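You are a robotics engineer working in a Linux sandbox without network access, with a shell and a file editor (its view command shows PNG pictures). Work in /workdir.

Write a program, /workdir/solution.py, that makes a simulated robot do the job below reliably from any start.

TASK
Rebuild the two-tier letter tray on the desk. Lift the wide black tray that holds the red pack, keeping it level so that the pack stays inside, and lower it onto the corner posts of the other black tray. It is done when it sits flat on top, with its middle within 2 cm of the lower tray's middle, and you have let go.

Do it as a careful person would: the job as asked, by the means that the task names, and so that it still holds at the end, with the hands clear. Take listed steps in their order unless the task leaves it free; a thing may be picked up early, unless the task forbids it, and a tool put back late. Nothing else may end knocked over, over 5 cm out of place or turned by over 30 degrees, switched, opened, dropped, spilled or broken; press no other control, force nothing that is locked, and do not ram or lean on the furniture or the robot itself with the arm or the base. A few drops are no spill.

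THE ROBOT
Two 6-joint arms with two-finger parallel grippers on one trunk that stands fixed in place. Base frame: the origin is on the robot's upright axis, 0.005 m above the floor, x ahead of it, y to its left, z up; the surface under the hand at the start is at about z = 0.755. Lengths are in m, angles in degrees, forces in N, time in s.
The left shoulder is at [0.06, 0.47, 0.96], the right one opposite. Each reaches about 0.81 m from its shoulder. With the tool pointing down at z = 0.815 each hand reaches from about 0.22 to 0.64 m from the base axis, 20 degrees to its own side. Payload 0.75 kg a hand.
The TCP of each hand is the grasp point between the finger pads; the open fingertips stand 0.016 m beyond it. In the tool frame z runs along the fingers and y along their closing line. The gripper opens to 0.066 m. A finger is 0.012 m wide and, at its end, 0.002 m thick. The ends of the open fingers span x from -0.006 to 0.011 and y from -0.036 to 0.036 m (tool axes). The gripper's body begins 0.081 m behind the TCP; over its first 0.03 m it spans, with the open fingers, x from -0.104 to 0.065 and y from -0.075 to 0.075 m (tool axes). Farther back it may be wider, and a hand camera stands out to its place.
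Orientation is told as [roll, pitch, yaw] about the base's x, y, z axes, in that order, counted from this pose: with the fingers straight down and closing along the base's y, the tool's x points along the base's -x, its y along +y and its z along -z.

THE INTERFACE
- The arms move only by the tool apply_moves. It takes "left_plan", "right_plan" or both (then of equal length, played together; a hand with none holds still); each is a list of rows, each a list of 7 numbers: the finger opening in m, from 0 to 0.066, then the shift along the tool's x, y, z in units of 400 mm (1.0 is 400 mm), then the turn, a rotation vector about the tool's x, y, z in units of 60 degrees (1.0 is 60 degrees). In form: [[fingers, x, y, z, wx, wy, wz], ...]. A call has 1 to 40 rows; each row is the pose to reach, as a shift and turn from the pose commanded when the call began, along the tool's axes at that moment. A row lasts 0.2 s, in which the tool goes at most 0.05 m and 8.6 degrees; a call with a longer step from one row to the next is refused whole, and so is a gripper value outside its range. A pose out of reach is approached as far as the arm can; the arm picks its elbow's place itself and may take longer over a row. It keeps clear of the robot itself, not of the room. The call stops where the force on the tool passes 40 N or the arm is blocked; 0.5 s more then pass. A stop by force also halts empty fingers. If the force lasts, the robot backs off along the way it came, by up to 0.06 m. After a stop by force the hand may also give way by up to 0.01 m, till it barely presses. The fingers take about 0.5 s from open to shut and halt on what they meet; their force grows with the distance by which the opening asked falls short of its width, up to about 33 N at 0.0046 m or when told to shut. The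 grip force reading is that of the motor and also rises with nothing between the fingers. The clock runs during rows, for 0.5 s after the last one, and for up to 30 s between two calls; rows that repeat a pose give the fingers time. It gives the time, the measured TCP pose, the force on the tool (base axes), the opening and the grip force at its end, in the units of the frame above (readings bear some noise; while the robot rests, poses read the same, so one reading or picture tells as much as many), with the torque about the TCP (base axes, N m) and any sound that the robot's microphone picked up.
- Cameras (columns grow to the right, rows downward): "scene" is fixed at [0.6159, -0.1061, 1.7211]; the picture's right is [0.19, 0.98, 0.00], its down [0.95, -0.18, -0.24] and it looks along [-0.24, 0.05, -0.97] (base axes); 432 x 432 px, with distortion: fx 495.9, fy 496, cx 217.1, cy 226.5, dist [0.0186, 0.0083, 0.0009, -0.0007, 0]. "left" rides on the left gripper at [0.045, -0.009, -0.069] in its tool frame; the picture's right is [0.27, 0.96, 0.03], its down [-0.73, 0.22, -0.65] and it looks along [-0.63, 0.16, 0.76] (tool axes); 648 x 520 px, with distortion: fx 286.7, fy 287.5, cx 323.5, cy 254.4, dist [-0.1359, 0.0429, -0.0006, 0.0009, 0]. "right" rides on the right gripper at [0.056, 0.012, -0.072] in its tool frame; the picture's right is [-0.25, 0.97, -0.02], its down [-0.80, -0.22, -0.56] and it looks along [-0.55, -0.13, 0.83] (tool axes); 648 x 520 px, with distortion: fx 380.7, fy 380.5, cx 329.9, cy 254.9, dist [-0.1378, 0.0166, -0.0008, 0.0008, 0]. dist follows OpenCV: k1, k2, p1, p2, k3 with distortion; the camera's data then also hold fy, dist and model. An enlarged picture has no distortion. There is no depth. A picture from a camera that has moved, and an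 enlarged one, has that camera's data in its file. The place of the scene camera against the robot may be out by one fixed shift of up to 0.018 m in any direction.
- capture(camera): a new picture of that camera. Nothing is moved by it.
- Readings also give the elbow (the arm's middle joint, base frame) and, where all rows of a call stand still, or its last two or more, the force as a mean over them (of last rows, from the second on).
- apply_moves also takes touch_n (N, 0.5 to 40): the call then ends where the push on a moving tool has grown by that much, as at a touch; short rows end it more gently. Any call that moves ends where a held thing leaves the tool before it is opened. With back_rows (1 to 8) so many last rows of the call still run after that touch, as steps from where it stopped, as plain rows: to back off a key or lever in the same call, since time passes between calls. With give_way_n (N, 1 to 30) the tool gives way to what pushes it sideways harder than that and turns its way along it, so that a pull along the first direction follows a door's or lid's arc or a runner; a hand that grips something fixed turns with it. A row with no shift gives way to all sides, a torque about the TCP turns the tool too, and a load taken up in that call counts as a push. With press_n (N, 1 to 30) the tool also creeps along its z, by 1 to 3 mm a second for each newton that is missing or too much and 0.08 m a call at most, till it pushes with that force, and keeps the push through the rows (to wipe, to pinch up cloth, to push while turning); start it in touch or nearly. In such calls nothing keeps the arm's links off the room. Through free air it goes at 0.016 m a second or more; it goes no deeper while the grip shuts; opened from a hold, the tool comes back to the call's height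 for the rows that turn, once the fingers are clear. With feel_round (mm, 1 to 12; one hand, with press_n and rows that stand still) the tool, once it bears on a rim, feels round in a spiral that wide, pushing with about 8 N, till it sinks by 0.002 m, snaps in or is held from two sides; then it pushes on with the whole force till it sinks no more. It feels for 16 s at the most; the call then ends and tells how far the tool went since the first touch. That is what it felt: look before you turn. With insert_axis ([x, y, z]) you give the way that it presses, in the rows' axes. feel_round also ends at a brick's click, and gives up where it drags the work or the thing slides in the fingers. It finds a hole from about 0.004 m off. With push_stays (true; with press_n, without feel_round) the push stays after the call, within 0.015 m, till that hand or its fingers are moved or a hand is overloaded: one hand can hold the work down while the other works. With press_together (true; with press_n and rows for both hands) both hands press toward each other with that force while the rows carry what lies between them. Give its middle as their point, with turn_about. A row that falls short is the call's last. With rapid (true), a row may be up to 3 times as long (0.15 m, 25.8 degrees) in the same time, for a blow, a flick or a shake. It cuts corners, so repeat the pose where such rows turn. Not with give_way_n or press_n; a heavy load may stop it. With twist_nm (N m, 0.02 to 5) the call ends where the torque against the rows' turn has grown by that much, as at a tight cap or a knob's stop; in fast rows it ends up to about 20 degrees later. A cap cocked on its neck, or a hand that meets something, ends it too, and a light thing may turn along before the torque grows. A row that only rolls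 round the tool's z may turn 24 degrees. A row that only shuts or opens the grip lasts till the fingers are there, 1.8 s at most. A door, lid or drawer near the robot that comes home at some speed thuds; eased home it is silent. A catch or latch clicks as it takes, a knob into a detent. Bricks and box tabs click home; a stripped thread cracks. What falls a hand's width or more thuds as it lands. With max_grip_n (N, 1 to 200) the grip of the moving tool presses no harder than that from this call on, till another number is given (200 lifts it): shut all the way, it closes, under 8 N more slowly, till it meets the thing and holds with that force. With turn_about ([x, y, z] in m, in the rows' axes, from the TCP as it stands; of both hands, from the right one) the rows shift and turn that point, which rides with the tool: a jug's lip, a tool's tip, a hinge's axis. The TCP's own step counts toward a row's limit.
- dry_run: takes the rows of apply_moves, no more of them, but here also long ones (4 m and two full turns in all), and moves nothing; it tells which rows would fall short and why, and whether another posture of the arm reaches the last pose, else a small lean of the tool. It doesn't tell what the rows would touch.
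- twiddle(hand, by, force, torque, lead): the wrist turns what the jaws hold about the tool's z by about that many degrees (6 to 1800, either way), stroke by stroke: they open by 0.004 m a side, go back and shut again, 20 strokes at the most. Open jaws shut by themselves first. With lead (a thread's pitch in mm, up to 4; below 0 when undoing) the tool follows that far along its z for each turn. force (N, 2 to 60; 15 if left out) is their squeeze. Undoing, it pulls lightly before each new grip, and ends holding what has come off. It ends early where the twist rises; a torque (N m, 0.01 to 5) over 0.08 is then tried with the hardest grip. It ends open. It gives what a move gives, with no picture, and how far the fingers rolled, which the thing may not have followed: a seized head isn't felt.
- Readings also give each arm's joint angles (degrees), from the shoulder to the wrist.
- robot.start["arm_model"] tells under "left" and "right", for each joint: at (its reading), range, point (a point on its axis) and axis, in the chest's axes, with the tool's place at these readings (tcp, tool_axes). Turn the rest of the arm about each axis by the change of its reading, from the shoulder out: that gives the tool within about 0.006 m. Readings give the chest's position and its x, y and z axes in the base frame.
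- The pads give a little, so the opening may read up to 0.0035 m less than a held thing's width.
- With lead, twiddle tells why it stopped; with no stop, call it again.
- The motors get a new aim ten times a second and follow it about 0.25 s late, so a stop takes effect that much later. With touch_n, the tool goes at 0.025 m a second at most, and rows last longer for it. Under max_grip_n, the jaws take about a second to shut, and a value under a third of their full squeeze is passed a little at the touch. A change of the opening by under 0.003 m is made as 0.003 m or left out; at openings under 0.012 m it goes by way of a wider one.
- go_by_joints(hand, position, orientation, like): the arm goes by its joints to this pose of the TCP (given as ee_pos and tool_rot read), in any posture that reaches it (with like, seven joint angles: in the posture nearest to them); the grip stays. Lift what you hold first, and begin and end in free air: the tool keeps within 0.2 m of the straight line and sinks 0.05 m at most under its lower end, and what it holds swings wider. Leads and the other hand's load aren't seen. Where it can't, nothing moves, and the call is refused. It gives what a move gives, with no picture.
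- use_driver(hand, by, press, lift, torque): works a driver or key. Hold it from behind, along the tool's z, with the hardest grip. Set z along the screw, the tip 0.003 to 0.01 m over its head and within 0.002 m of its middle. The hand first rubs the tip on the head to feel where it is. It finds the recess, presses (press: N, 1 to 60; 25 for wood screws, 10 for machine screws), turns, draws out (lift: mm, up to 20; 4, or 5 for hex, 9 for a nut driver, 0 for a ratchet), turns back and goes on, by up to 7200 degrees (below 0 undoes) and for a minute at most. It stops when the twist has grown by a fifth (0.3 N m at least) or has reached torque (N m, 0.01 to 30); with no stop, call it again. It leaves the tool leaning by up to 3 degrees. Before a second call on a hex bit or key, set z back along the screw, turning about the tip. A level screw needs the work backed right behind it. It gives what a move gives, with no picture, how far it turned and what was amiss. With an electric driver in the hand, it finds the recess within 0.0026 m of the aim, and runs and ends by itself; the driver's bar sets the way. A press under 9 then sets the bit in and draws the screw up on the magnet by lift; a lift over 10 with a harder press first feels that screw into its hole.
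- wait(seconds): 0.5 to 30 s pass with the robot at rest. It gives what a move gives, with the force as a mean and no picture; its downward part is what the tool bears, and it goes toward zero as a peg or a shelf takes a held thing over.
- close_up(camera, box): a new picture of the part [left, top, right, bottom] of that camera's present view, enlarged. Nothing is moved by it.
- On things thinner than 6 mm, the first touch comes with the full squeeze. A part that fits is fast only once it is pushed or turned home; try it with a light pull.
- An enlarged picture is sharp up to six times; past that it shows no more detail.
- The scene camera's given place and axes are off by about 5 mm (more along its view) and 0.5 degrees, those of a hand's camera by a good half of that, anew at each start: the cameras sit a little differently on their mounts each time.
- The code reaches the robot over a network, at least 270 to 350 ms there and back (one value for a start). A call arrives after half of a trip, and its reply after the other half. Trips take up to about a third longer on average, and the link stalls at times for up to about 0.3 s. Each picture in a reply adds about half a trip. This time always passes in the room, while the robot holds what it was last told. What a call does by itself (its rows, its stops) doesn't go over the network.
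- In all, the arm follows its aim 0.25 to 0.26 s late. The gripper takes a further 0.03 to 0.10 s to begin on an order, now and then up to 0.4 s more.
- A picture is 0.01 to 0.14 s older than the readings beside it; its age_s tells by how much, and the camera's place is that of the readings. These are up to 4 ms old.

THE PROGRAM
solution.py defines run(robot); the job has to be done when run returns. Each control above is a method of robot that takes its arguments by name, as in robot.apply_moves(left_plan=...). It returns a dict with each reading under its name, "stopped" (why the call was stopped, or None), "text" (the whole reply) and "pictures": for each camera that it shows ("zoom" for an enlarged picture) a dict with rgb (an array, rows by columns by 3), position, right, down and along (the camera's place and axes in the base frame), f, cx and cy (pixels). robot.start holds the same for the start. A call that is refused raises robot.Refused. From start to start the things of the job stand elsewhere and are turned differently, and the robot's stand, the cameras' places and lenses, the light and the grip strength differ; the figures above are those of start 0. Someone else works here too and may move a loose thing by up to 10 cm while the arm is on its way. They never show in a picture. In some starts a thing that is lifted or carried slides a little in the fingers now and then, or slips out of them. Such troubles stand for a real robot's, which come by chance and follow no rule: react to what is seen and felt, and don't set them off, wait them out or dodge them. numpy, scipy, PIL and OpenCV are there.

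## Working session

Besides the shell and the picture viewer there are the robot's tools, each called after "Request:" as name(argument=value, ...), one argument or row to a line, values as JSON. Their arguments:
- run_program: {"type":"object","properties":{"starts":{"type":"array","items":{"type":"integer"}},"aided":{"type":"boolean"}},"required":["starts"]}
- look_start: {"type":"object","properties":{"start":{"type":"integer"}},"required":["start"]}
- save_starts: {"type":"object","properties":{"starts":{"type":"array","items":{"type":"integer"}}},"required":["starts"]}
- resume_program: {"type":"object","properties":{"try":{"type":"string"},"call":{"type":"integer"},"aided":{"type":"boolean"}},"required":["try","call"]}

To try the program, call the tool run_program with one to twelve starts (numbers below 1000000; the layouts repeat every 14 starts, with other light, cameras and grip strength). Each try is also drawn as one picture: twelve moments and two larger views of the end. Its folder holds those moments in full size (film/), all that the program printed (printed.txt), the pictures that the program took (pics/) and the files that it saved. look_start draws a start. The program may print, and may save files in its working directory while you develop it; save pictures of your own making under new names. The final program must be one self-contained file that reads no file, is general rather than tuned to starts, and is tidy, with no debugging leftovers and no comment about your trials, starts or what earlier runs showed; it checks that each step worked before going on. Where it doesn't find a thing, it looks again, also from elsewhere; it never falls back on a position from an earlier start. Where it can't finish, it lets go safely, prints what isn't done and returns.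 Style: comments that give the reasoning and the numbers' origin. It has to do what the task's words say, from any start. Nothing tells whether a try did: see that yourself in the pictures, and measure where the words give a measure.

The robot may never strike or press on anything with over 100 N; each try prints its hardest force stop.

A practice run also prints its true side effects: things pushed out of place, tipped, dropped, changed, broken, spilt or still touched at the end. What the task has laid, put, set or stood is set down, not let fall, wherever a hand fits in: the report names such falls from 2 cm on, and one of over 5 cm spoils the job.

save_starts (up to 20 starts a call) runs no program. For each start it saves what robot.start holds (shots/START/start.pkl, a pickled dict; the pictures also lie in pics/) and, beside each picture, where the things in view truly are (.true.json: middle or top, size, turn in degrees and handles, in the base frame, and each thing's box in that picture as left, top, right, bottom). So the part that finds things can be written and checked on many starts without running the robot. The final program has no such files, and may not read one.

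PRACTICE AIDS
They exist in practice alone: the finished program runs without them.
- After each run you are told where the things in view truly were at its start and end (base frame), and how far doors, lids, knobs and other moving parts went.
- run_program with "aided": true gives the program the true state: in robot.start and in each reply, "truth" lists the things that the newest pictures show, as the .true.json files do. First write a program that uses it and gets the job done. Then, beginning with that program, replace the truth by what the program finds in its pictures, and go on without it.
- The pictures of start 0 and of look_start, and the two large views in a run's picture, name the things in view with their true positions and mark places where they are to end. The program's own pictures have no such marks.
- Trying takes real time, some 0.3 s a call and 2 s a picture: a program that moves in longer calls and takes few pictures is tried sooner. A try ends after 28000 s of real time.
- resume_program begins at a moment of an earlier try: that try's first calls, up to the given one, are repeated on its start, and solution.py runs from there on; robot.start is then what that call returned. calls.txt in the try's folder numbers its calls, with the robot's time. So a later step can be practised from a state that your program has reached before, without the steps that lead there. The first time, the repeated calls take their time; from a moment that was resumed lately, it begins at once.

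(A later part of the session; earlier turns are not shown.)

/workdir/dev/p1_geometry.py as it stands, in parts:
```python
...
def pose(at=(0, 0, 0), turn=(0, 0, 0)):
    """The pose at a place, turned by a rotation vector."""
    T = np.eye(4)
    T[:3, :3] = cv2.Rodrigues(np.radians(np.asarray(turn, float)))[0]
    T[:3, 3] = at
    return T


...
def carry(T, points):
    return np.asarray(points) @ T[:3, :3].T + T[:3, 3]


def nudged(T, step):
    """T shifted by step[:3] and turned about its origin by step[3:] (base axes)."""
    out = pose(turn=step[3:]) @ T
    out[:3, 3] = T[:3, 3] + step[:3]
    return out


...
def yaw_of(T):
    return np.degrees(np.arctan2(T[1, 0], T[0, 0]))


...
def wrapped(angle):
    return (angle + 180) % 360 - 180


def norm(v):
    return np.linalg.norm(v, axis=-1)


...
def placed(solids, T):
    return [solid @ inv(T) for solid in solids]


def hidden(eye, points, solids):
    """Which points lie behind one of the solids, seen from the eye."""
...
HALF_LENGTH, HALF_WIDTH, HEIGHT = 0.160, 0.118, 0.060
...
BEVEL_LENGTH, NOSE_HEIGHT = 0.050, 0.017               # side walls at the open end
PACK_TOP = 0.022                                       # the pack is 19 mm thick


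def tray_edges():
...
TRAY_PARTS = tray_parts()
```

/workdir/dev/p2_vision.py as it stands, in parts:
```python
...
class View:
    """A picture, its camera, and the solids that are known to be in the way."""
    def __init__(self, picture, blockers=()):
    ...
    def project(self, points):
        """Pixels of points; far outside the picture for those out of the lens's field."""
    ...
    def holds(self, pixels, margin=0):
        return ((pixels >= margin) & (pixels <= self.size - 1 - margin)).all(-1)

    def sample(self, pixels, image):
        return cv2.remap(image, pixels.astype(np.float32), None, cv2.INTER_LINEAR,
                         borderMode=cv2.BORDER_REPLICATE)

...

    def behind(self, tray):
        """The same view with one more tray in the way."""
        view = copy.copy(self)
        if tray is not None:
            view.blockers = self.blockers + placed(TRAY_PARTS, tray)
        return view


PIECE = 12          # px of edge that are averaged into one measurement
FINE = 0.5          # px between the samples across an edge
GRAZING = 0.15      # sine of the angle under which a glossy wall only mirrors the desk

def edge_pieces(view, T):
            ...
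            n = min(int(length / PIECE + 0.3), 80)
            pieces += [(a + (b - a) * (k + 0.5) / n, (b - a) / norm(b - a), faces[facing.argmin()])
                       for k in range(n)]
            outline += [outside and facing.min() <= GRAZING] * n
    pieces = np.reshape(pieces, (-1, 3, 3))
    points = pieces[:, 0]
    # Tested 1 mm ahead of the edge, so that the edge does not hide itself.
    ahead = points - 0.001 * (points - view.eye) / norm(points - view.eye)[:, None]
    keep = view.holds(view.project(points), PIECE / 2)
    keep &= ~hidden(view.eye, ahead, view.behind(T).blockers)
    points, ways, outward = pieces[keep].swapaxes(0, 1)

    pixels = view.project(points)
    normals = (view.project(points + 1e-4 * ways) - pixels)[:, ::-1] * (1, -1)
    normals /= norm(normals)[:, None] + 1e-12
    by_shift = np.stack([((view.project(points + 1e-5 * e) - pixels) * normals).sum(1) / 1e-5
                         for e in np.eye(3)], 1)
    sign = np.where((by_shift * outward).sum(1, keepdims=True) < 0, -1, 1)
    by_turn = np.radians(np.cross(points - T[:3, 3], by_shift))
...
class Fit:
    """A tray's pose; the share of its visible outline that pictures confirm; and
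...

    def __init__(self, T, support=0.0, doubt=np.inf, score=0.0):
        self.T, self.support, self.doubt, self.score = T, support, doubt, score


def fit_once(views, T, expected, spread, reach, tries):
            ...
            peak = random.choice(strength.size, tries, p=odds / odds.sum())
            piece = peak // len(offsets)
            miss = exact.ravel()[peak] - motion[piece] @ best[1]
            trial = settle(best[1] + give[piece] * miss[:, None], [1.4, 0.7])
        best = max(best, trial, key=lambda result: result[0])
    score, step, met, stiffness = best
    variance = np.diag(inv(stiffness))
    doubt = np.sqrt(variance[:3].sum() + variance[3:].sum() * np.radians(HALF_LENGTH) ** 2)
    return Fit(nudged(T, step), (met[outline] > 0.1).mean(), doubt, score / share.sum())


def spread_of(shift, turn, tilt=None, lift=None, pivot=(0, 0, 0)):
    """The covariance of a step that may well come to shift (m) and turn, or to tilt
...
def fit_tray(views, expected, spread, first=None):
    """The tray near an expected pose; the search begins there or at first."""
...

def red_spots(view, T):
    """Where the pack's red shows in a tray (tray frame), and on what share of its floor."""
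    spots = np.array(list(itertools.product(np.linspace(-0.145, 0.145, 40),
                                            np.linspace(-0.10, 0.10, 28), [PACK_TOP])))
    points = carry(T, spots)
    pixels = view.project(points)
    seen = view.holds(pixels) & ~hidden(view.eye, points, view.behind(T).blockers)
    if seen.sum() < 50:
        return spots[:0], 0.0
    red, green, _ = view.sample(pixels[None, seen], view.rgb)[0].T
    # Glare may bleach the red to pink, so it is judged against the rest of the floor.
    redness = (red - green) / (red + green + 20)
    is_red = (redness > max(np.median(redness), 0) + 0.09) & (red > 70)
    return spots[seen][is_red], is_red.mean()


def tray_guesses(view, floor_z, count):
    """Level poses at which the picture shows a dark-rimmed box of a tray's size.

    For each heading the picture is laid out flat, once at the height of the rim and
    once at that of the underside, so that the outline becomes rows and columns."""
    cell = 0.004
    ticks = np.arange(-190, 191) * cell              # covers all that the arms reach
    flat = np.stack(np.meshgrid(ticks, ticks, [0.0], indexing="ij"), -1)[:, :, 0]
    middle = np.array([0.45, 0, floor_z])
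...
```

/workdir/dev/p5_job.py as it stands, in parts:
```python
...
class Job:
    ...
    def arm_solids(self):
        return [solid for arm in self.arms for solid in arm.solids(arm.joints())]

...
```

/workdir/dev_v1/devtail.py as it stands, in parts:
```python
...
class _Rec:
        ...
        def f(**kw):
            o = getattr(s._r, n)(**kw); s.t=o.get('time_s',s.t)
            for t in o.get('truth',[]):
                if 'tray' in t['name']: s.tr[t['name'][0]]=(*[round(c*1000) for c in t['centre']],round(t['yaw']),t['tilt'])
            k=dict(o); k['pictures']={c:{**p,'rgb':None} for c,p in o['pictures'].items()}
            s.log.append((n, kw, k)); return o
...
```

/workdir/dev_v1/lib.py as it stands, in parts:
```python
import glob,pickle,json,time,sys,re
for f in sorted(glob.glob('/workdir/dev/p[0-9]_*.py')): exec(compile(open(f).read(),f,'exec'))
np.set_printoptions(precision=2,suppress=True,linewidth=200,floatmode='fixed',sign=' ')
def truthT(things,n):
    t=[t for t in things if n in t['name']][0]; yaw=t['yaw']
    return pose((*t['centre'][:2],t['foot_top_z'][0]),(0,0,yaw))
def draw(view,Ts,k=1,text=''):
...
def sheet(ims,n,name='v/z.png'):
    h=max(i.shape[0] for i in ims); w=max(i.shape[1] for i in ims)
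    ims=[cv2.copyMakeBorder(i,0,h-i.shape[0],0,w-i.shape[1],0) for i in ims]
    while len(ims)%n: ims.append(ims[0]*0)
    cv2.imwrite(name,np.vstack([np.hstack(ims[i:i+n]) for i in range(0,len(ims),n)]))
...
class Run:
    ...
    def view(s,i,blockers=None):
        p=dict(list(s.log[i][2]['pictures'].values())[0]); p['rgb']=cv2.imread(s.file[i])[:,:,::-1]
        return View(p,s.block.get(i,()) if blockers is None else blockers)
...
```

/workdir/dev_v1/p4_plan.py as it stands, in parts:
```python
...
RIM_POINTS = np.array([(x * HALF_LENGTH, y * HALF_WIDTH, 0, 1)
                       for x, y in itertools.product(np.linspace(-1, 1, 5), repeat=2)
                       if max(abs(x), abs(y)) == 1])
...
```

Request:
run_program(
  starts=[0,1,2,7,8,9],
  aided=true,
)

```text
start 0: the program ran to its end; ended at 114 s after 74 calls; force stops 0; side effects: none; picture: runs/009_start0/film.png
truly, at the start (base frame, m): upper letter tray middle [0.536, -0.27, 0.785], turned 3.0 degrees; lower letter tray middle [0.454, 0.06, 0.785], turned -84.0 degrees; memory stick pack middle [0.501, -0.252, 0.768], turned 13.0 degrees; order form middle [0.454, 0.06, 0.758], its own corners [[0.364, -0.098, 0.758], [0.573, -0.077, 0.759], [0.543, 0.219, 0.759], [0.334, 0.197, 0.758]], 100% lying open; HDMI cable box middle [0.721, 0.075, 0.895], turned 100.0 degrees; HDMI cable box middle [0.751, 0.081, 0.895], turned 100.0 degrees
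truly, at the end (base frame, m): upper letter tray middle [0.534, -0.282, 0.785], turned 4.0 degrees; lower letter tray middle [0.454, 0.06, 0.785], turned -84.0 degrees; memory stick pack middle [0.499, -0.26, 0.768], turned 14.0 degrees; payment leaflet middle [0.804, -0.343, 0.755], its own corners [[0.972, -0.412, 0.755], [0.926, -0.208, 0.755], [0.636, -0.273, 0.755], [0.682, -0.478, 0.755]], 100% lying open; prepaid card middle [0.738, -0.059, 0.755], turned 44.0 degrees; top-up card middle [0.82, -0.059, 0.755], turned 50.0 degrees

start 1: the program ran to its end; ended at 114 s after 70 calls; force stops 0; side effects: none; picture: runs/009_start1/film.png
truly, at the start (base frame, m): upper letter tray middle [0.57, -0.324, 0.786], turned 2.0 degrees; lower letter tray middle [0.478, -0.032, 0.786], turned -177.0 degrees; order form middle [0.478, -0.032, 0.759], its own corners [[0.324, 0.065, 0.759], [0.335, -0.145, 0.759], [0.632, -0.13, 0.759], [0.621, 0.08, 0.759]], 100% lying open; memory stick pack middle [0.535, -0.306, 0.768], turned 12.0 degrees
truly, at the end (base frame, m): upper letter tray middle [0.573, -0.316, 0.786], turned 2.0 degrees; lower letter tray middle [0.478, -0.032, 0.786], turned -177.0 degrees; memory stick pack middle [0.538, -0.299, 0.768], turned 12.0 degrees; order form middle [0.478, -0.032, 0.759], its own corners [[0.324, 0.065, 0.759], [0.335, -0.145, 0.759], [0.632, -0.13, 0.759], [0.621, 0.08, 0.759]], 100% lying open; prepaid card middle [0.733, -0.074, 0.756], turned 15.0 degrees; top-up card middle [0.832, -0.08, 0.756], turned 142.0 degrees; payment leaflet middle [0.814, -0.357, 0.756], its own corners [[0.982, -0.426, 0.756], [0.936, -0.222, 0.756], [0.646, -0.287, 0.756], [0.692, -0.491, 0.756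]], 100% lying open; HDMI cable box middle [0.784, 0.084, 0.887], turned 73.0 degrees; HDMI cable box middle [0.811, 0.076, 0.887], turned 73.0 degrees; cable display middle [0.846, 0.063, 0.909], turned 73.0 degrees; HDMI cable box middle [0.838, 0.068, 0.887], turned 73.0 degrees; HDMI cable box middle [0.865, 0.06, 0.887], turned 73.0 degrees; HDMI cable box middle [0.892, 0.052, 0.887], turned 73.0 degrees; gift card middle [0.963, -0.153, 0.756], turned 38.0 degrees; HDMI cable box middle [0.919, 0.044, 0.887], turned 73.0 degrees

start 2: the program ran to its end; ended at 7 s after 3 calls; force stops 0; side effects: none; picture: runs/009_start2/film.png
truly, at the start (base frame, m): upper letter tray middle [0.551, -0.334, 0.795], turned 5.0 degrees; lower letter tray middle [0.461, 0.027, 0.795], turned -82.0 degrees; memory stick pack middle [0.515, -0.317, 0.778], turned 15.0 degrees; order form middle [0.461, 0.027, 0.768], its own corners [[0.378, -0.134, 0.768], [0.586, -0.105, 0.769], [0.544, 0.189, 0.769], [0.336, 0.16, 0.768]], 100% lying open; HDMI cable box middle [0.677, 0.13, 0.9], turned 88.0 degrees; computer mouse middle [0.443, -0.721, 0.784], turned -77.0 degrees
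truly, at the end (base frame, m): upper letter tray middle [0.551, -0.334, 0.795], turned 5.0 degrees; lower letter tray middle [0.461, 0.027, 0.795], turned -82.0 degrees; memory stick pack middle [0.515, -0.317, 0.778], turned 15.0 degrees; computer mouse middle [0.443, -0.721, 0.784], turned -77.0 degrees
the tray with the red pack is not to be seen

start 7: the program ran to its end; ended at 119 s after 80 calls; force stops 0; side effects: none; picture: runs/009_start7/film.png
truly, at the start (base frame, m): upper letter tray middle [0.484, -0.175, 0.788], turned 4.0 degrees; lower letter tray middle [0.466, 0.132, 0.788], turned -5.0 degrees; order form middle [0.466, 0.132, 0.762], its own corners [[0.604, 0.013, 0.761], [0.623, 0.223, 0.762], [0.328, 0.25, 0.762], [0.309, 0.041, 0.761]], 100% lying open; memory stick pack middle [0.449, -0.157, 0.771], turned 14.0 degrees; HDMI cable box middle [0.745, 0.189, 0.886], turned 99.0 degrees
truly, at the end (base frame, m): upper letter tray middle [0.485, -0.16, 0.788], turned 5.0 degrees; lower letter tray middle [0.466, 0.132, 0.788], turned -5.0 degrees; memory stick pack middle [0.45, -0.141, 0.771], turned 16.0 degrees; payment leaflet middle [0.777, -0.251, 0.759], its own corners [[0.946, -0.317, 0.758], [0.896, -0.113, 0.758], [0.607, -0.184, 0.758], [0.657, -0.388, 0.759]], 100% lying open; prepaid card middle [0.694, 0.032, 0.759], turned 90.0 degrees; order form middle [0.466, 0.132, 0.762], its own corners [[0.604, 0.013, 0.761], [0.623, 0.223, 0.762], [0.328, 0.25, 0.762], [0.309, 0.041, 0.761]], 100% lying open; top-up card middle [0.789, 0.022, 0.759], turned 43.0 degrees

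start 8: the program ran to its end; ended at 105 s after 71 calls; force stops 0; side effects: none; picture: runs/009_start8/film.png
truly, at the start (base frame, m): upper letter tray middle [0.47, -0.223, 0.782], turned 4.0 degrees; lower letter tray middle [0.425, 0.095, 0.782], turned -81.0 degrees; order form middle [0.425, 0.095, 0.755], its own corners [[0.346, -0.069, 0.755], [0.553, -0.034, 0.756], [0.504, 0.259, 0.756], [0.297, 0.224, 0.755]], 100% lying open; HDMI cable box middle [0.674, 0.164, 0.879], turned 89.0 degrees; memory stick pack middle [0.434, -0.206, 0.764], turned 14.0 degrees; HDMI cable box middle [0.702, 0.164, 0.879], turned 89.0 degrees; HDMI cable box middle [0.729, 0.163, 0.879], turned 89.0 degrees; cable display middle [0.738, 0.161, 0.908], turned 89.0 degrees; prepaid card middle [0.664, -0.005, 0.752], turned 8.0 degrees; HDMI cable box middle [0.757, 0.163, 0.879], turned 89.0 degrees
truly, at the end (base frame, m): upper letter tray middle [0.475, -0.238, 0.782], turned 4.0 degrees; lower letter tray middle [0.425, 0.095, 0.782], turned -81.0 degrees; memory stick pack middle [0.44, -0.218, 0.764], turned 15.0 degrees; payment leaflet middle [0.749, -0.289, 0.752], its own corners [[0.918, -0.354, 0.752], [0.866, -0.151, 0.752], [0.579, -0.224, 0.752], [0.631, -0.428, 0.753]], 100% lying open; prepaid card middle [0.664, -0.005, 0.752], turned 8.0 degrees; cordless handset middle [0.664, -0.761, 0.844], turned -96.0 degrees

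start 9: the program ran to its end; ended at 108 s after 74 calls; force stops 0; side effects: none; picture: runs/009_start9/film.png
truly, at the start (base frame, m): upper letter tray middle [0.505, -0.25, 0.781], turned 2.0 degrees; lower letter tray middle [0.467, 0.058, 0.78], turned 91.0 degrees; order form middle [0.467, 0.058, 0.754], its own corners [[0.57, 0.208, 0.754], [0.36, 0.205, 0.754], [0.365, -0.092, 0.754], [0.575, -0.088, 0.754]], 100% lying open; memory stick pack middle [0.471, -0.23, 0.763], turned 12.0 degrees; HDMI cable box middle [0.758, 0.097, 0.886], turned 80.0 degrees
truly, at the end (base frame, m): upper letter tray middle [0.518, -0.242, 0.781], turned 4.0 degrees; lower letter tray middle [0.467, 0.058, 0.78], turned 91.0 degrees; memory stick pack middle [0.483, -0.232, 0.763], turned 15.0 degrees; order form middle [0.467, 0.058, 0.754], its own corners [[0.57, 0.208, 0.754], [0.36, 0.205, 0.754], [0.365, -0.092, 0.754], [0.575, -0.088, 0.754]], 100% lying open; prepaid card middle [0.723, -0.073, 0.751], turned 69.0 degrees; HDMI cable box middle [0.758, 0.097, 0.886], turned 80.0 degrees; HDMI cable box middle [0.785, 0.092, 0.886], turned 80.0 degrees; top-up card middle [0.835, -0.076, 0.751], turned 51.0 degrees; cable display middle [0.821, 0.083, 0.891], turned 80.0 degrees; HDMI cable box middle [0.813, 0.087, 0.886], turned 80.0 degrees; payment leaflet middle [0.795, -0.353, 0.751], its own corners [[0.965, -0.416, 0.751], [0.911, -0.213, 0.751], [0.624, -0.289, 0.751], [0.679, -0.492, 0.751]], 100% lying open
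```

```bash
cd /workdir && for s in 0 1 2 7 8 9; do echo == $s; grep -v standing runs/009_start$s/dbg.txt | cut -d'|' -f1 | cut -d' ' -f2- | sed 's/\.0 / /g' | cut -c1-200; done
```

```text
== 0
19s sight right [ 14.8   2.3 -13.4  -0.2   1.1  -0.5] <s0.99 d0.6 q1.59>
19s grip right -1 0 -9
29s d 34 up 16.4 w 4.5 F 33.2 top-up -16.4 mid-up -16.4 foot 0 tilt 0 
32s d 34 up 29.1 w 4.5 F 32.9 top-up -16.1 mid-up -21.1 foot 4 tilt 2 
34s d 34 up 45.6 w 4.5 F 33 top-up -16.6 mid-up -20.6 foot 20 tilt 2 
36s the right arm was stopped: stopped in row 4 (right hand): the held thing left the tool; the commanded pose is now the measured one 
36s d 34 up 69.7 w 0 F 25.8 top-up -69.7 mid-up -69.7 foot 0 tilt 0
54s d 34 up 12.8 w 4.5 F 33.2 top-up 1.2 mid-up -4.8 foot 2 tilt 2 
56s d 34 up 31.1 w 4.5 F 32.5 top-up 1.9 mid-up -5.1 foot 19 tilt 3 
58s d 34 up 49.7 w 4.5 F 33.2 top-up 0.3 mid-up -5.7 foot 39 tilt 2 
60s d 34 up 64.3 w 4.8 F 33.2 top-up -0.3 mid-up -5.3 foot 54 tilt 3 
63s d 34 up 89.6 w 4.8 F 32.9 top-up 0.4 mid-up -5.6 foot 78 tilt 3 
67s d 34 up 94.2 w 4.8 F 33 top-up -0.2 mid-up -6.2 foot 82 tilt 3 
89s d 20 up 11.2 w 4.5 F 32.9 top-up 2.8 mid-up -4.2 foot 0 tilt 2 
92s d 20 up 30.3 w 4.5 F 32.5 top-up 1.7 mid-up -4.3 foot 19 tilt 3 
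94s d 20 up 49.9 w 4.5 F 32.7 top-up 0.1 mid-up -4.9 foot 40 tilt 2 
96s d 20 up 65.2 w 4.5 F 33.4 top-up 0.8 mid-up -5.2 foot 53 tilt 3 
98s d 20 up 89.4 w 4.8 F 33.2 top-up 0.6 mid-up -5.4 foot 78 tilt 3 
103s d 20 up 94.6 w 4.8 F 32.8 top-up -0.6 mid-up -10.6 foot 73 tilt 4 
114s END 
== 1
24s sight right [ -3.5  11.5 -16.3  -0.2   2.1  -0.2] <s1.00 d0.8 q1.75>
24s grip right 1 180 -9
34s d 34 up 6.6 w 4.5 F 33.1 top-up 2.4 mid-up -1.6 foot 0 tilt 1 
36s d 34 up 28 w 4.5 F 33.1 top-up 1 mid-up -3 foot 20 tilt 2 
39s d 34 up 47.8 w 4.5 F 32.1 top-up 0.2 mid-up -3.8 foot 40 tilt 2 
41s d 34 up 68.9 w 4.5 F 32.8 top-up 2.1 mid-up -4.9 foot 56 tilt 3 
44s d 34 up 87.4 w 4.8 F 32.6 top-up 0.6 mid-up -5.4 foot 76 tilt 2 
48s d 34 up 97.5 w 4.8 F 32.8 top-up 1.5 mid-up -5.5 foot 85 tilt 3 
69s d 34 up 6 w 4.5 F 32.6 top-up 3 mid-up -2 foot 0 tilt 1 
72s d 34 up 34 w 4.5 F 33.1 top-up -34 mid-up -34 foot 0 tilt 0 
89s d 20 up 7.1 w 4.5 F 33.5 top-up 2.9 mid-up -2.1 foot 0 tilt 2 
91s d 20 up 28.4 w 4.5 F 32.9 top-up 0.6 mid-up -4.4 foot 19 tilt 2 
94s d 20 up 47.6 w 4.5 F 33 top-up 0.4 mid-up -4.6 foot 38 tilt 2 
96s d 20 up 64.3 w 4.5 F 32.6 top-up 1.7 mid-up -5.3 foot 53 tilt 2 
98s d 20 up 89.9 w 4.8 F 32.8 top-up 2.1 mid-up -5.9 foot 77 tilt 3 
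103s d 20 up 96.8 w 5.1 F 33.1 top-up -2.8 mid-up -17.8 foot 64 tilt 6 
114s END 
== 2
7s END 
== 7
20s sight right [-15.6  13.2  -0.5   3.2   0.5   0.8] <s1.00 d0.8 q1.64>
20s grip right -1 0 0
31s d 34 up 12.5 w 4.6 F 33.1 top-up 2.5 mid-up -2.5 foot 5 tilt 2 
33s d 34 up 32.5 w 4.6 F 33.3 top-up 0.5 mid-up -2.5 foot 27 tilt 1 
35s d 34 up 49.9 w 4.6 F 32.7 top-up 0.1 mid-up -2.9 foot 43 tilt 2 
37s d 34 up 64.2 w 5.1 F 32.6 top-up -0.2 mid-up -11.2 foot 43 tilt 4 
40s d 34 up 89.6 w 5.1 F 32.9 top-up 0.4 mid-up -11.6 foot 67 tilt 4 
44s d 34 up 92.4 w 5.1 F 33.1 top-up -0.4 mid-up -10.4 foot 71 tilt 4 
64s d 34 up 12.4 w 4.6 F 33.2 top-up 1.6 mid-up -3.4 foot 4 tilt 2 
66s d 34 up 33.9 w 4.6 F 33.1 top-up 0.1 mid-up -2.9 foot 28 tilt 1 
68s d 34 up 48.2 w 4.6 F 32.5 top-up 0.8 mid-up -3.2 foot 41 tilt 1 
70s d 34 up 66.3 w 4.6 F 33.5 top-up -0.3 mid-up -3.3 foot 59 tilt 2 
72s d 34 up 89.4 w 4.7 F 32.8 top-up -0.4 mid-up -3.4 foot 83 tilt 1 
76s d 34 up 90.8 w 4.7 F 33.3 top-up 1.2 mid-up -3.8 foot 83 tilt 2 
96s d 20 up 13.3 w 4.6 F 33.1 top-up 2.7 mid-up -3.3 foot 4 tilt 2 
98s d 20 up 32.9 w 4.6 F 32.7 top-up 0.1 mid-up -2.9 foot 27 tilt 1 
101s d 20 up 49.6 w 4.9 F 33.4 top-up 1.4 mid-up -7.6 foot 32 tilt 3 
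103s d 20 up 66 w 4.9 F 33.2 top-up 2 mid-up -8 foot 48 tilt 3 
105s d 20 up 89.4 w 4.9 F 32.8 top-up 1.6 mid-up -8.4 foot 72 tilt 3 
109s d 20 up 90.6 w 4.9 F 32.8 top-up 1.4 mid-up -8.6 foot 71 tilt 4 
119s END 
== 8
19s sight right [ 14.2   2.8 -16  -4.6  -0.1   4.2] <s1.00 d0.8 q1.48>
19s grip right -1 0 -18
30s d 34 up 12.7 w 4.5 F 32.8 top-up 1.3 mid-up -5.7 foot 0 tilt 3 
32s d 34 up 33.2 w 4.5 F 33.5 top-up -0.2 mid-up -6.2 foot 22 tilt 3 
34s d 34 up 51.4 w 4.5 F 33 top-up -50.4 mid-up -50.4 foot 0 tilt 0 
50s d 34 up 13.7 w 4.5 F 33.5 top-up 1.3 mid-up -5.7 foot 2 tilt 3 
52s d 34 up 32.1 w 4.5 F 33.1 top-up 0.9 mid-up -6.1 foot 20 tilt 3 
54s d 34 up 50.3 w 4.8 F 32.9 top-up 1.7 mid-up -5.3 foot 38 tilt 3 
56s d 34 up 64.3 w 4.8 F 33.4 top-up 0.7 mid-up -5.3 foot 53 tilt 3 
58s d 34 up 89.1 w 4.8 F 33.2 top-up 0.9 mid-up -5.1 foot 78 tilt 3 
63s d 34 up 93 w 4.8 F 33.3 top-up 2 mid-up -5 foot 81 tilt 3 
82s d 20 up 12.8 w 4.5 F 32.9 top-up 2.2 mid-up -5.8 foot 0 tilt 3 
84s d 20 up 33.8 w 4.5 F 33.2 top-up 2.2 mid-up -5.8 foot 21 tilt 3 
86s d 20 up 49.2 w 4.5 F 33 top-up 1.8 mid-up -6.2 foot 36 tilt 3 
88s d 20 up 66.1 w 4.8 F 33.1 top-up 0.9 mid-up -5.1 foot 54 tilt 3 
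90s d 20 up 89.6 w 4.8 F 33.1 top-up 0.4 mid-up -5.6 foot 78 tilt 3 
95s d 20 up 92.1 w 4.8 F 33.1 top-up 1.9 mid-up -6.1 foot 78 tilt 3 
105s END 
== 9
18s sight right [ 4.6 17.9  0.3  1.7 -0.4  1.8] <s1.00 d0.8 q1.72>
18s grip right 1 0 18
28s d 34 up 10.8 w 4.8 F 29.3 top-up 1.2 mid-up -4.8 foot 1 tilt 2 
31s d 34 up 36.1 w 4.8 F 29.1 top-up 1.9 mid-up -7.1 foot 22 tilt 3 
33s d 34 up 48.9 w 4.8 F 28.7 top-up 1.1 mid-up -6.9 foot 36 tilt 3 
35s the right arm was stopped: stopped in row 4 (right hand): the held thing left the tool; the commanded pose is now the measured one 
35s d 34 up 69.3 w 0 F 22.7 top-up -69.3 mid-up -69.3 foot 0 tilt 0
51s d 34 up 13.6 w 4.8 F 29.2 top-up 0.4 mid-up -6.6 foot 1 tilt 3 
53s d 34 up 33.3 w 4.8 F 29.6 top-up 0.7 mid-up -6.3 foot 22 tilt 3 
56s d 34 up 49.6 w 4.8 F 28.3 top-up 0.4 mid-up -6.6 foot 37 tilt 3 
58s d 34 up 65.3 w 4.8 F 28.6 top-up -0.3 mid-up -7.3 foot 52 tilt 3 
60s d 34 up 90.6 w 4.8 F 28.6 top-up 0.4 mid-up -8.6 foot 75 tilt 4 
64s d 34 up 92.7 w 5.6 F 29.3 top-up -2.7 mid-up -17.7 foot 61 tilt 7 
85s d 20 up 10.8 w 4.8 F 29.3 top-up 1.2 mid-up -4.8 foot 0 tilt 2 
87s d 20 up 32.9 w 4.8 F 29.2 top-up -0.9 mid-up -6.9 foot 22 tilt 3 
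89s d 20 up 49.2 w 4.8 F 28.4 top-up -1.2 mid-up -7.2 foot 37 tilt 3 
91s d 20 up 64.6 w 4.8 F 28.8 top-up -0.6 mid-up -7.6 foot 52 tilt 3 
94s d 20 up 90 w 4.8 F 29.2 top-up 0 mid-up -7 foot 77 tilt 3 
98s d 20 up 93.6 w 4.8 F 28.7 top-up 1.4 mid-up -7.6 foot 78 tilt 3 
108s END 
```

```bash
cd /workdir && cat > dev/t5.py <<'EOF'
exec(open('/workdir/dev/lib.py').read())
r=Run('009_start2'); v=r.view(3)
ims=[draw(v,[f[4] for f in r.fits if f[0]==3],1.5,'cands')]
for g in tray_guesses(v,.755,10): print(g[:3,3],round(yaw_of(g)),v.holds(v.project(carry(g, RIM_POINTS[:, :3]))).mean(),red_spots(v,g)[1])
ims+=[draw(v,[],1.5)]
sheet(ims,2)
EOF
python3 dev/t5.py
```

```text
[ 0.54 -0.36  0.76] 6 1.0 0.011607142857142858
[ 0.45  0.00  0.76] 99 1.0 0.0
[ 0.45  0.01  0.76] -81 1.0 0.0
[ 0.56 -0.36  0.76] -174 1.0 0.010714285714285714
[ 0.68  0.04  0.76] 99 1.0 0.0008928571428571428
[ 0.74  0.18  0.76] -90 0.625 0.0011614401858304297
[ 0.67  0.18  0.76] 93 0.8125 0.0009302325581395349
[ 0.67  0.18  0.76] -87 0.8125 0.0027803521779425394
[ 0.68  0.05  0.76] -81 1.0 0.0026785714285714286
[ 0.46 -0.02  0.76] 99 1.0 0.044642857142857144
```

View /workdir/v/z.png

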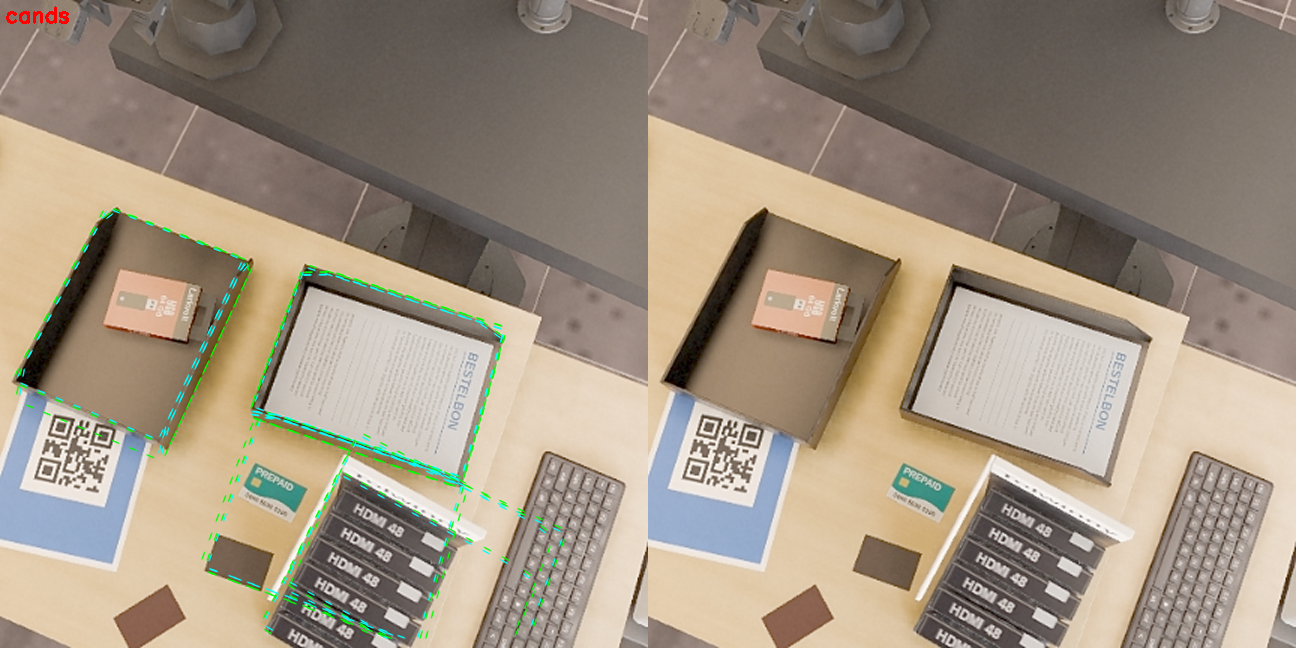

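Request:
save_starts(
  starts=[20,21,22,23,24,25,26,27,28,29,30,31,32,33,44,58,72,86,43,47],
)

```text
shots/20: start.pkl, pics/000_scene.true.json, pics/000_right.true.json, pics/000_left.true.json
shots/21: start.pkl, pics/000_scene.true.json, pics/000_right.true.json, pics/000_left.true.json
shots/22: start.pkl, pics/000_scene.true.json, pics/000_right.true.json, pics/000_left.true.json
shots/23: start.pkl, pics/000_scene.true.json, pics/000_right.true.json, pics/000_left.true.json
shots/24: start.pkl, pics/000_scene.true.json, pics/000_right.true.json, pics/000_left.true.json
shots/25: start.pkl, pics/000_scene.true.json, pics/000_right.true.json, pics/000_left.true.json
shots/26: start.pkl, pics/000_scene.true.json, pics/000_right.true.json, pics/000_left.true.json
shots/27: start.pkl, pics/000_scene.true.json, pics/000_right.true.json, pics/000_left.true.json
shots/28: start.pkl, pics/000_scene.true.json, pics/000_right.true.json, pics/000_left.true.json
shots/29: start.pkl, pics/000_scene.true.json, pics/000_right.true.json, pics/000_left.true.json
shots/30: start.pkl, pics/000_scene.true.json, pics/000_right.true.json, pics/000_left.true.json
shots/31: start.pkl, pics/000_scene.true.json, pics/000_right.true.json, pics/000_left.true.json
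shots/32: start.pkl, pics/000_scene.true.json, pics/000_right.true.json, pics/000_left.true.json
shots/33: start.pkl, pics/000_scene.true.json, pics/000_right.true.json, pics/000_left.true.json
shots/44: start.pkl, pics/000_scene.true.json, pics/000_right.true.json, pics/000_left.true.json
shots/58: start.pkl, pics/000_scene.true.json, pics/000_right.true.json, pics/000_left.true.json
shots/72: start.pkl, pics/000_scene.true.json, pics/000_right.true.json, pics/000_left.true.json
shots/86: start.pkl, pics/000_scene.true.json, pics/000_right.true.json, pics/000_left.true.json
shots/43: start.pkl, pics/000_scene.true.json, pics/000_right.true.json, pics/000_left.true.json
shots/47: start.pkl, pics/000_scene.true.json, pics/000_right.true.json, pics/000_left.true.json
```

```bash
cd /workdir && ls shots/2 shots/2/pics && cat > dev/t7.py <<'EOF'
exec(open('/workdir/dev/lib.py').read())
spots = np.array(list(itertools.product(np.linspace(-0.14, 0.14, 40),np.linspace(-0.09, 0.09, 28), [PACK_TOP])))
out=[]
for s in sorted(int(d) for d in os.listdir('shots')):
    st=pickle.load(open(f'shots/{s}/start.pkl','rb')); v=View(st['pictures']['scene'])
    th=json.load(open(glob.glob(f'shots/{s}/pics/*scene*.true.json')[0])); th=th['things'] if isinstance(th,dict) else th
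    row=[]
    for n in('upper','lower'):
        T=truthT(th,n); T=fit_tray([v],T,spread_of(.015,2,.5,.012)).T
        c=v.sample(v.project(carry(T,spots))[None],cv2.GaussianBlur(v.rgb,(0,0),1))[0]
        lin=(c/255)**2.2
        m1=(c[:,0]-c[:,1])/(c[:,0]+c[:,1]+20); m1-=max(np.median(m1),0)
        ratio=np.median((lin[:,0]+.002)/(lin[:,1]+.002))
        m2=lin[:,0]-ratio*lin[:,1]
        m3=np.minimum(c[:,0]-2*c[:,1]+c[:,2],c[:,0]-c[:,1]); m3-=np.median(m3)
        row+=[np.percentile(m1,94)*100,np.percentile(m2,94)*100,np.percentile(m3,94)]
    out.append([s]+row)
out=np.array(out); np.set_printoptions(precision=0)
for k in range(1,7): 
    o=out[np.argsort(out[:,k]*(1 if k<4 else -1))][:6]; print(k,[(int(a[0]),round(a[k])) for a in o])
EOF
python3 dev/t7.py
```

```text
shots/2:
pics
start.pkl

shots/2/pics:
000_left.json
000_left.png
000_left.true.json
000_right.json
000_right.png
000_right.true.json
000_scene.json
000_scene.png
000_scene.true.json
1 [(11, 5), (20, 5), (28, 6), (86, 7), (18, 7), (6, 7)]
2 [(28, 4), (11, 6), (20, 8), (2, 13), (6, 13), (86, 14)]
3 [(28, 11), (11, 26), (20, 27), (2, 30), (10, 40), (4, 42)]
4 [(14, 8), (72, 7), (24, 6), (10, 6), (28, 6), (4, 5)]
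5 [(27, 5), (28, 4), (29, 3), (5, 3), (22, 3), (1, 3)]
6 [(28, 15), (14, 13), (10, 10), (19, 10), (6, 6), (18, 3)]
```

```bash
cd /workdir && cat > dev/t5.py <<'EOF'
exec(open('/workdir/dev/lib.py').read())
ims=[]
for s in (28,11,20,86,14,72):
    im=cv2.imread(f'shots/{s}/pics/000_scene.png'); cv2.putText(im,str(s),(5,22),0,.7,(0,0,255),2); ims.append(im)
sheet(ims,3)
EOF
python3 dev/t5.py
```

```text
(no output)
```

View /workdir/v/z.png

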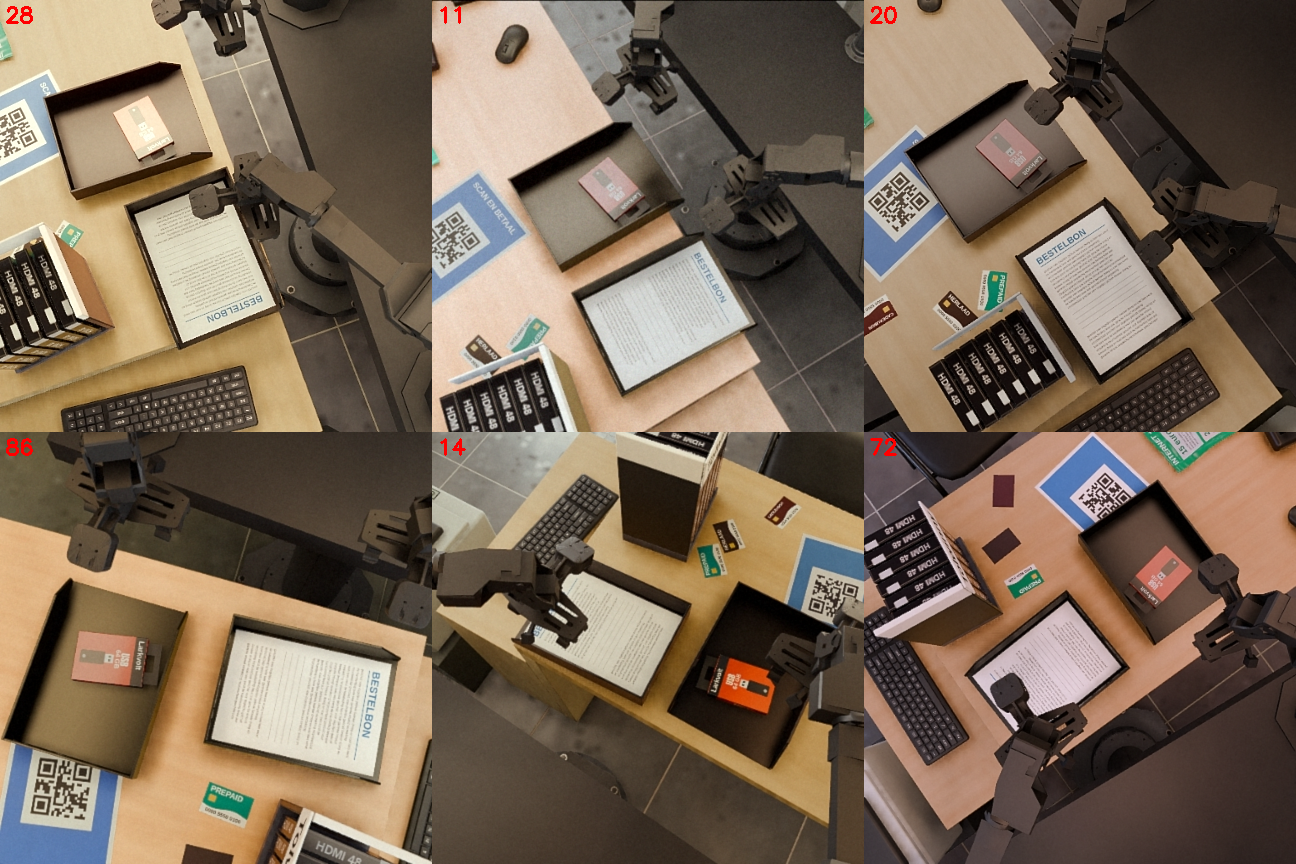

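```bash
cd /workdir && python3 - <<'EOF'
p='dev/p2_vision.py'; s=open(p).read()
a=s.index('def red_spots'); b=s.index('def tray_guesses')
s=s[:a]+'''def find_pack(view, T):
    """The middle of the pack's red face in a tray's frame, or None.

    Glare may bleach the red to cream, so the face is told by its size and by being
    redder or lighter than the floor on three sides; a wall may hide the fourth."""
    cell = 0.004
    ticks = np.arange(-55, 56) * cell
    flat = np.stack(np.meshgrid(ticks, ticks, [PACK_TOP], indexing="ij"), -1)[:, :, 0]
    red, green, _ = cv2.split(cv2.GaussianBlur(view.rgb, (0, 0), 1))
    glow = np.log(np.maximum(3 * red - 2 * green, 0) + 40)
    half = round(PACK_FACE / 2 / cell)
    best, place = 0.1, None             # print on paper gives up to 0.05, the pack over 0.25
    for yaw in range(0, 90, 10):
        spots = carry(pose(turn=(0, 0, yaw)), flat)
        laid = view.sample(view.project(carry(T, spots)), glow)
        steps = []
        for axis, side in itertools.product((0, 1), (-1, 1)):
            line = ndimage.uniform_filter1d(laid, 2 * half - 6, axis=1 - axis)
            inner, outer = (np.roll(line, side * (half + k), axis) for k in (-3, 3))
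            steps.append(inner - outer)
        contrast = np.sort(steps, 0)[1]
        contrast *= (abs(spots[..., :2]) < (HALF_LENGTH, HALF_WIDTH - 0.035)).all(-1)
        if contrast.max() > best:
            best, place = contrast.max(), spots.reshape(-1, 3)[contrast.argmax()]
    find_pack.best = best  # DBG
    return place


'''+s[b:]
s=s.replace('''    def behind(self, tray):
        """The same view with one more tray in the way."""
        view = copy.copy(self)
        if tray is not None:
            view.blockers = self.blockers + placed(TRAY_PARTS, tray)
        return view
''','''    def behind(self, tray, margin=0.004):
        """The same view with one more tray in the way, grown by what it may be off."""
        view = copy.copy(self)
        if tray is not None:
            grown = [part - (0, 0, 0, margin) for part in TRAY_PARTS]
            view.blockers = self.blockers + placed(grown, tray)
        return view

    def shows(self, points):
        return self.holds(self.project(points)) & ~hidden(self.eye, points, self.blockers)
''')
s=s.replace('''    keep = view.holds(view.project(points), PIECE / 2)
    keep &= ~hidden(view.eye, ahead, view.behind(T).blockers)
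''','''    keep = view.holds(view.project(points), PIECE / 2) & view.behind(T, 0).shows(ahead)
''')
s=s.replace('''    def __init__(self, T, support=0.0, doubt=np.inf, score=0.0):
        self.T, self.support, self.doubt, self.score = T, support, doubt, score
''','''    def __init__(self, T, support=0.0, doubt=np.inf, score=0.0, pieces=1):
        self.T, self.support, self.doubt, self.score = T, support, doubt, score
        self.evidence = (score - CHANCE) * pieces
''')
s=s.replace('''    return Fit(nudged(T, step), (met[outline] > 0.1).mean(), doubt, score / share.sum())''','''    return Fit(nudged(T, step), (met[outline] > 0.1).mean(), doubt, score / share.sum(), share.sum())''')
s=s.replace('''GRAZING =''','''CHANCE = 0.7        # the score that a model gets on clutter; on a tray it gets about 1.6
GRAZING =''')
open(p,'w').write(s)
p='dev/p1_geometry.py'; s=open(p).read()
s=s.replace('''PACK_TOP = 0.022                                       # the pack is 19 mm thick
''','''PACK_TOP = 0.022                                       # the pack is 19 mm thick
PACK_FACE = 0.096                                      # its red face is nearly square
''')
open(p,'w').write(s)
EOF
cat > dev/t7.py <<'EOF'
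exec(open('/workdir/dev/lib.py').read().replace("open(f).read()","open(f).read().replace('best, place = 0.1,','best, place = 0.0,')"))
from multiprocessing import Pool
def one(s):
    st=pickle.load(open(f'shots/{s}/start.pkl','rb'))
    class R: start=st
    job=Job(R); v=View(st['pictures']['scene'],job.arm_solids())
    th=json.load(open(glob.glob(f'shots/{s}/pics/*scene*.true.json')[0])); th=th['things'] if isinstance(th,dict) else th
    fits=[fit_tray([v],g,spread_of(.008,2,.5,.015)) for g in tray_guesses(v,.755,10)]
    fits.sort(key=lambda f:-f.evidence)
    o='%2d '%s
    for f in fits[:7]:
        tag='-'
        for n in('upper','lower'):
            T=truthT(th,n); dy=abs(wrapped(yaw_of(T)-yaw_of(f.T)))
            if norm(T[:2,3]-f.T[:2,3])<.04 and min(dy,180-dy)<6: tag=n[0].upper() if dy<90 else n[0]
        find_pack(v,f.T)
        o+=' %s%3.0f/%2.0f'%(tag,f.evidence,find_pack.best*100)
    return o
print(os.cpu_count())
for o in Pool().map(one,sorted(int(d) for d in os.listdir('shots'))): print(o)
EOF
OMP_NUM_THREADS=1 OPENBLAS_NUM_THREADS=1 python3 dev/t7.py
```

```text
2
 0  U 56/124 u 36/121 L 27/23 l 13/23 -  5/125 -  1/32 - -1/25
 1  U 68/147 L 52/38 u 42/149 l 34/38 l 32/38 - 28/38 - 21/25
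 2  L 43/23 U 41/75 l 35/23 u 32/75 - 15/38 - 15/36 - 12/36
 3  U 54/135 L 51/22 l 42/23 u 35/132 - 28/23 - 27/19 - 25/23
 4  U 46/103 L 41/54 u 34/105 l 29/54 l 28/64 - 15/42 L  5/43
 5  U 46/150 u 40/141 l 33/25 L 29/27 - 24/50 - 16/150 - 15/27
 6  L 43/83 U 42/52 - 32/81 l 29/77 u 23/52 - 17/52 - 15/52
 7  U 32/139 L 28/35 u 22/138 l 20/30 L 15/29 - 13/40 - 12/22
 8  U 43/132 u 37/135 L 15/22 l  6/22 -  3/30 -  1/33 - -1/20
 9  U 44/150 u 35/153 L 32/34 l 20/36 l 19/48 L 17/33 - -1/51
10  U 30/87 L 25/72 l 21/71 u 12/89 - 11/88 - 10/48 -  3/59
11  U 36/36 u 29/36 L 18/34 - 13/17 - 11/55 l 11/34 l 11/34
12  L 33/28 U 30/58 l 28/28 u 24/58 u 23/59 - 21/28 - 20/30
13  U 49/116 L 49/25 u 31/121 l 17/24 - 14/117 - 12/26 l -0/25
14  U 40/138 L 27/60 l 19/48 - 17/140 u 12/140 -  6/59 -  2/32
15  U 48/95 u 39/98 L 26/32 l 18/29 l 16/29 - 12/96 - 10/96
16  U 53/114 u 40/114 L 24/17 U 23/113 L 21/17 l 17/14 -  8/64
17  U 44/146 L 24/58 l 20/52 - 13/140 l 11/54 -  8/11 -  4/17
18  U 39/68 L 36/27 u 25/68 l 22/28 - 18/28 - 11/27 - 10/42
19  U 32/108 u 23/105 - 17/44 u 16/102 L 14/33 - 14/43 l 13/33
20  U 48/39 L 38/29 l 34/29 u 28/40 - 13/24 - 13/29 -  9/49
21  L 48/43 U 42/102 u 30/103 l 27/35 - 21/75 - 20/33 L 19/34
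22  U 44/147 u 39/147 L 21/26 l 20/27 l 16/30 - 12/30 -  9/31
23  L 44/30 U 43/74 u 36/83 - 29/43 - 29/39 l 27/26 l 23/24
24  U 35/104 L 32/48 l 27/56 l 21/46 - 21/35 u 16/106 - 15/35
25  U 52/163 u 42/164 L 37/26 - 28/164 l 21/26 - 15/26 -  9/48
26  L 50/24 U 46/83 l 36/25 u 30/82 - 22/40 l 19/27 - 17/25
27  L 32/37 U 29/73 l 23/35 - 12/55 -  9/46 -  7/56 -  2/48
28  U 47/26 L 39/22 u 39/26 U 36/26 l 24/25 - 20/27 - 16/25
29  U 51/103 L 41/38 u 30/106 l 25/37 - 24/38 - 18/105 L 16/38
30  U 23/89 L 13/41 - 10/56 - 10/58 l  6/39 L  5/43 -  1/57
31  L 55/77 U 46/148 l 44/74 l 39/75 u 29/145 - 17/144 - 15/19
32  U 35/145 u 32/143 L 27/40 - 15/40 - 14/145 l 13/41 -  9/147
33  U 48/132 L 43/34 u 35/131 l 29/33 l 29/34 - 16/38 - 15/34
43  U 41/128 L 40/40 l 34/38 u 21/129 l 21/37 L 16/41 -  7/128
44  U 42/109 u 26/109 L 23/31 - 16/114 l 12/33 - 10/67 -  8/50
47  U 48/142 L 23/61 - 18/56 - 17/56 u 14/143 - 12/40 u 12/143
58  U 54/101 u 35/103 L 31/20 l 18/20 U 18/101 - 11/14 -  7/24
72  U 32/78 L 29/31 l 23/35 - 17/50 u 16/78 - 11/80 -  7/44
86  U 46/50 L 41/19 u 24/51 l 21/19 l 14/19 - -1/38 - -1/12
```

```bash
cd /workdir && python3 - <<'EOF'
p='dev/p2_vision.py'; s=open(p).read()
s=s.replace('''        steps = []
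        for axis, side in itertools.product((0, 1), (-1, 1)):
            line = ndimage.uniform_filter1d(laid, 2 * half - 6, axis=1 - axis)
''','''        floor = (abs(spots[..., :2]) < (HALF_LENGTH, HALF_WIDTH - 0.025)).all(-1)
        # The face covers a sixth of the floor; what covers over a quarter is not the pack.
        laid = np.maximum(laid, np.percentile(laid[floor], 75))
        steps = []
        for axis, side in itertools.product((0, 1), (-1, 1)):
            line = ndimage.uniform_filter1d(laid, 2 * half - 6, axis=1 - axis)
''')
s=s.replace('''        contrast = np.sort(steps, 0)[1]
        contrast *= (abs(spots[..., :2]) < (HALF_LENGTH, HALF_WIDTH - 0.035)).all(-1)
''','''        contrast = np.sort(steps, 0)[1] * floor
''')
open(p,'w').write(s)
EOF
sed -i 's/fits\[:7\]/fits[:4]/' dev/t7.py
OMP_NUM_THREADS=1 OPENBLAS_NUM_THREADS=1 python3 dev/t7.py | paste - -
```

```text
2	 0  U 56/76 u 36/76 L 27/ 1 l 13/ 1
 1  U 68/129 L 52/ 3 u 42/130 l 34/ 3	 2  L 43/ 1 U 41/56 l 35/ 1 u 32/56
 3  U 54/96 L 51/ 3 l 42/ 2 u 35/90	 4  U 46/73 L 41/ 4 u 34/72 l 29/ 5
 5  U 46/117 u 40/116 l 33/ 2 L 29/ 2	 6  L 43/ 2 U 42/26 - 32/ 1 l 29/ 2
 7  U 32/102 L 28/ 2 u 22/102 l 20/ 3	 8  U 43/118 u 37/118 L 15/ 3 l  6/ 1
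 9  U 44/121 u 35/121 L 32/ 2 l 20/ 2	10  U 30/77 L 25/ 1 l 21/ 1 u 12/77
11  U 36/30 u 29/29 L 18/ 1 - 13/ 6	12  L 33/ 7 U 30/41 l 28/ 3 u 24/39
13  U 49/99 L 49/ 1 u 31/100 l 17/ 1	14  U 40/125 L 27/ 3 l 19/ 3 - 17/74
15  U 48/70 u 39/71 L 26/ 2 l 18/ 2	16  U 53/76 u 40/77 L 24/ 6 U 23/76
17  U 44/140 L 24/ 2 l 20/ 3 - 13/139	18  U 39/54 L 36/ 1 u 25/53 l 22/ 1
19  U 32/72 u 23/79 - 17/ 4 u 16/74	20  U 48/37 L 38/ 2 l 34/ 2 u 28/37
21  L 48/ 5 U 42/68 u 30/71 l 27/ 5	22  U 44/138 u 39/142 L 21/ 2 l 20/ 2
23  L 44/ 2 U 43/31 u 36/29 - 29/ 2	24  U 35/73 L 32/ 1 l 27/ 2 l 21/ 1
25  U 52/132 u 42/129 L 37/ 2 - 28/67	26  L 50/ 4 U 46/71 l 36/ 2 u 30/70
27  L 32/ 1 U 29/57 l 23/ 1 - 12/ 3	28  U 47/19 L 39/ 1 u 39/19 U 36/19
29  U 51/87 L 41/ 1 u 30/85 l 25/ 1	30  U 23/51 L 13/ 1 - 10/11 - 10/11
31  L 55/ 4 U 46/134 l 44/ 2 l 39/ 2	32  U 35/126 u 32/129 L 27/ 2 - 15/ 2
33  U 48/124 L 43/ 1 u 35/123 l 29/ 2	43  U 41/121 L 40/ 2 l 34/ 1 u 21/120
44  U 42/86 u 26/86 L 23/ 2 - 16/83	47  U 48/124 L 23/ 3 - 18/ 6 - 17/ 6
58  U 54/89 u 35/91 L 31/ 2 l 18/ 2	72  U 32/68 L 29/ 1 l 23/ 1 - 17/10
86  U 46/43 L 41/ 2 u 24/43 l 21/ 5	
```

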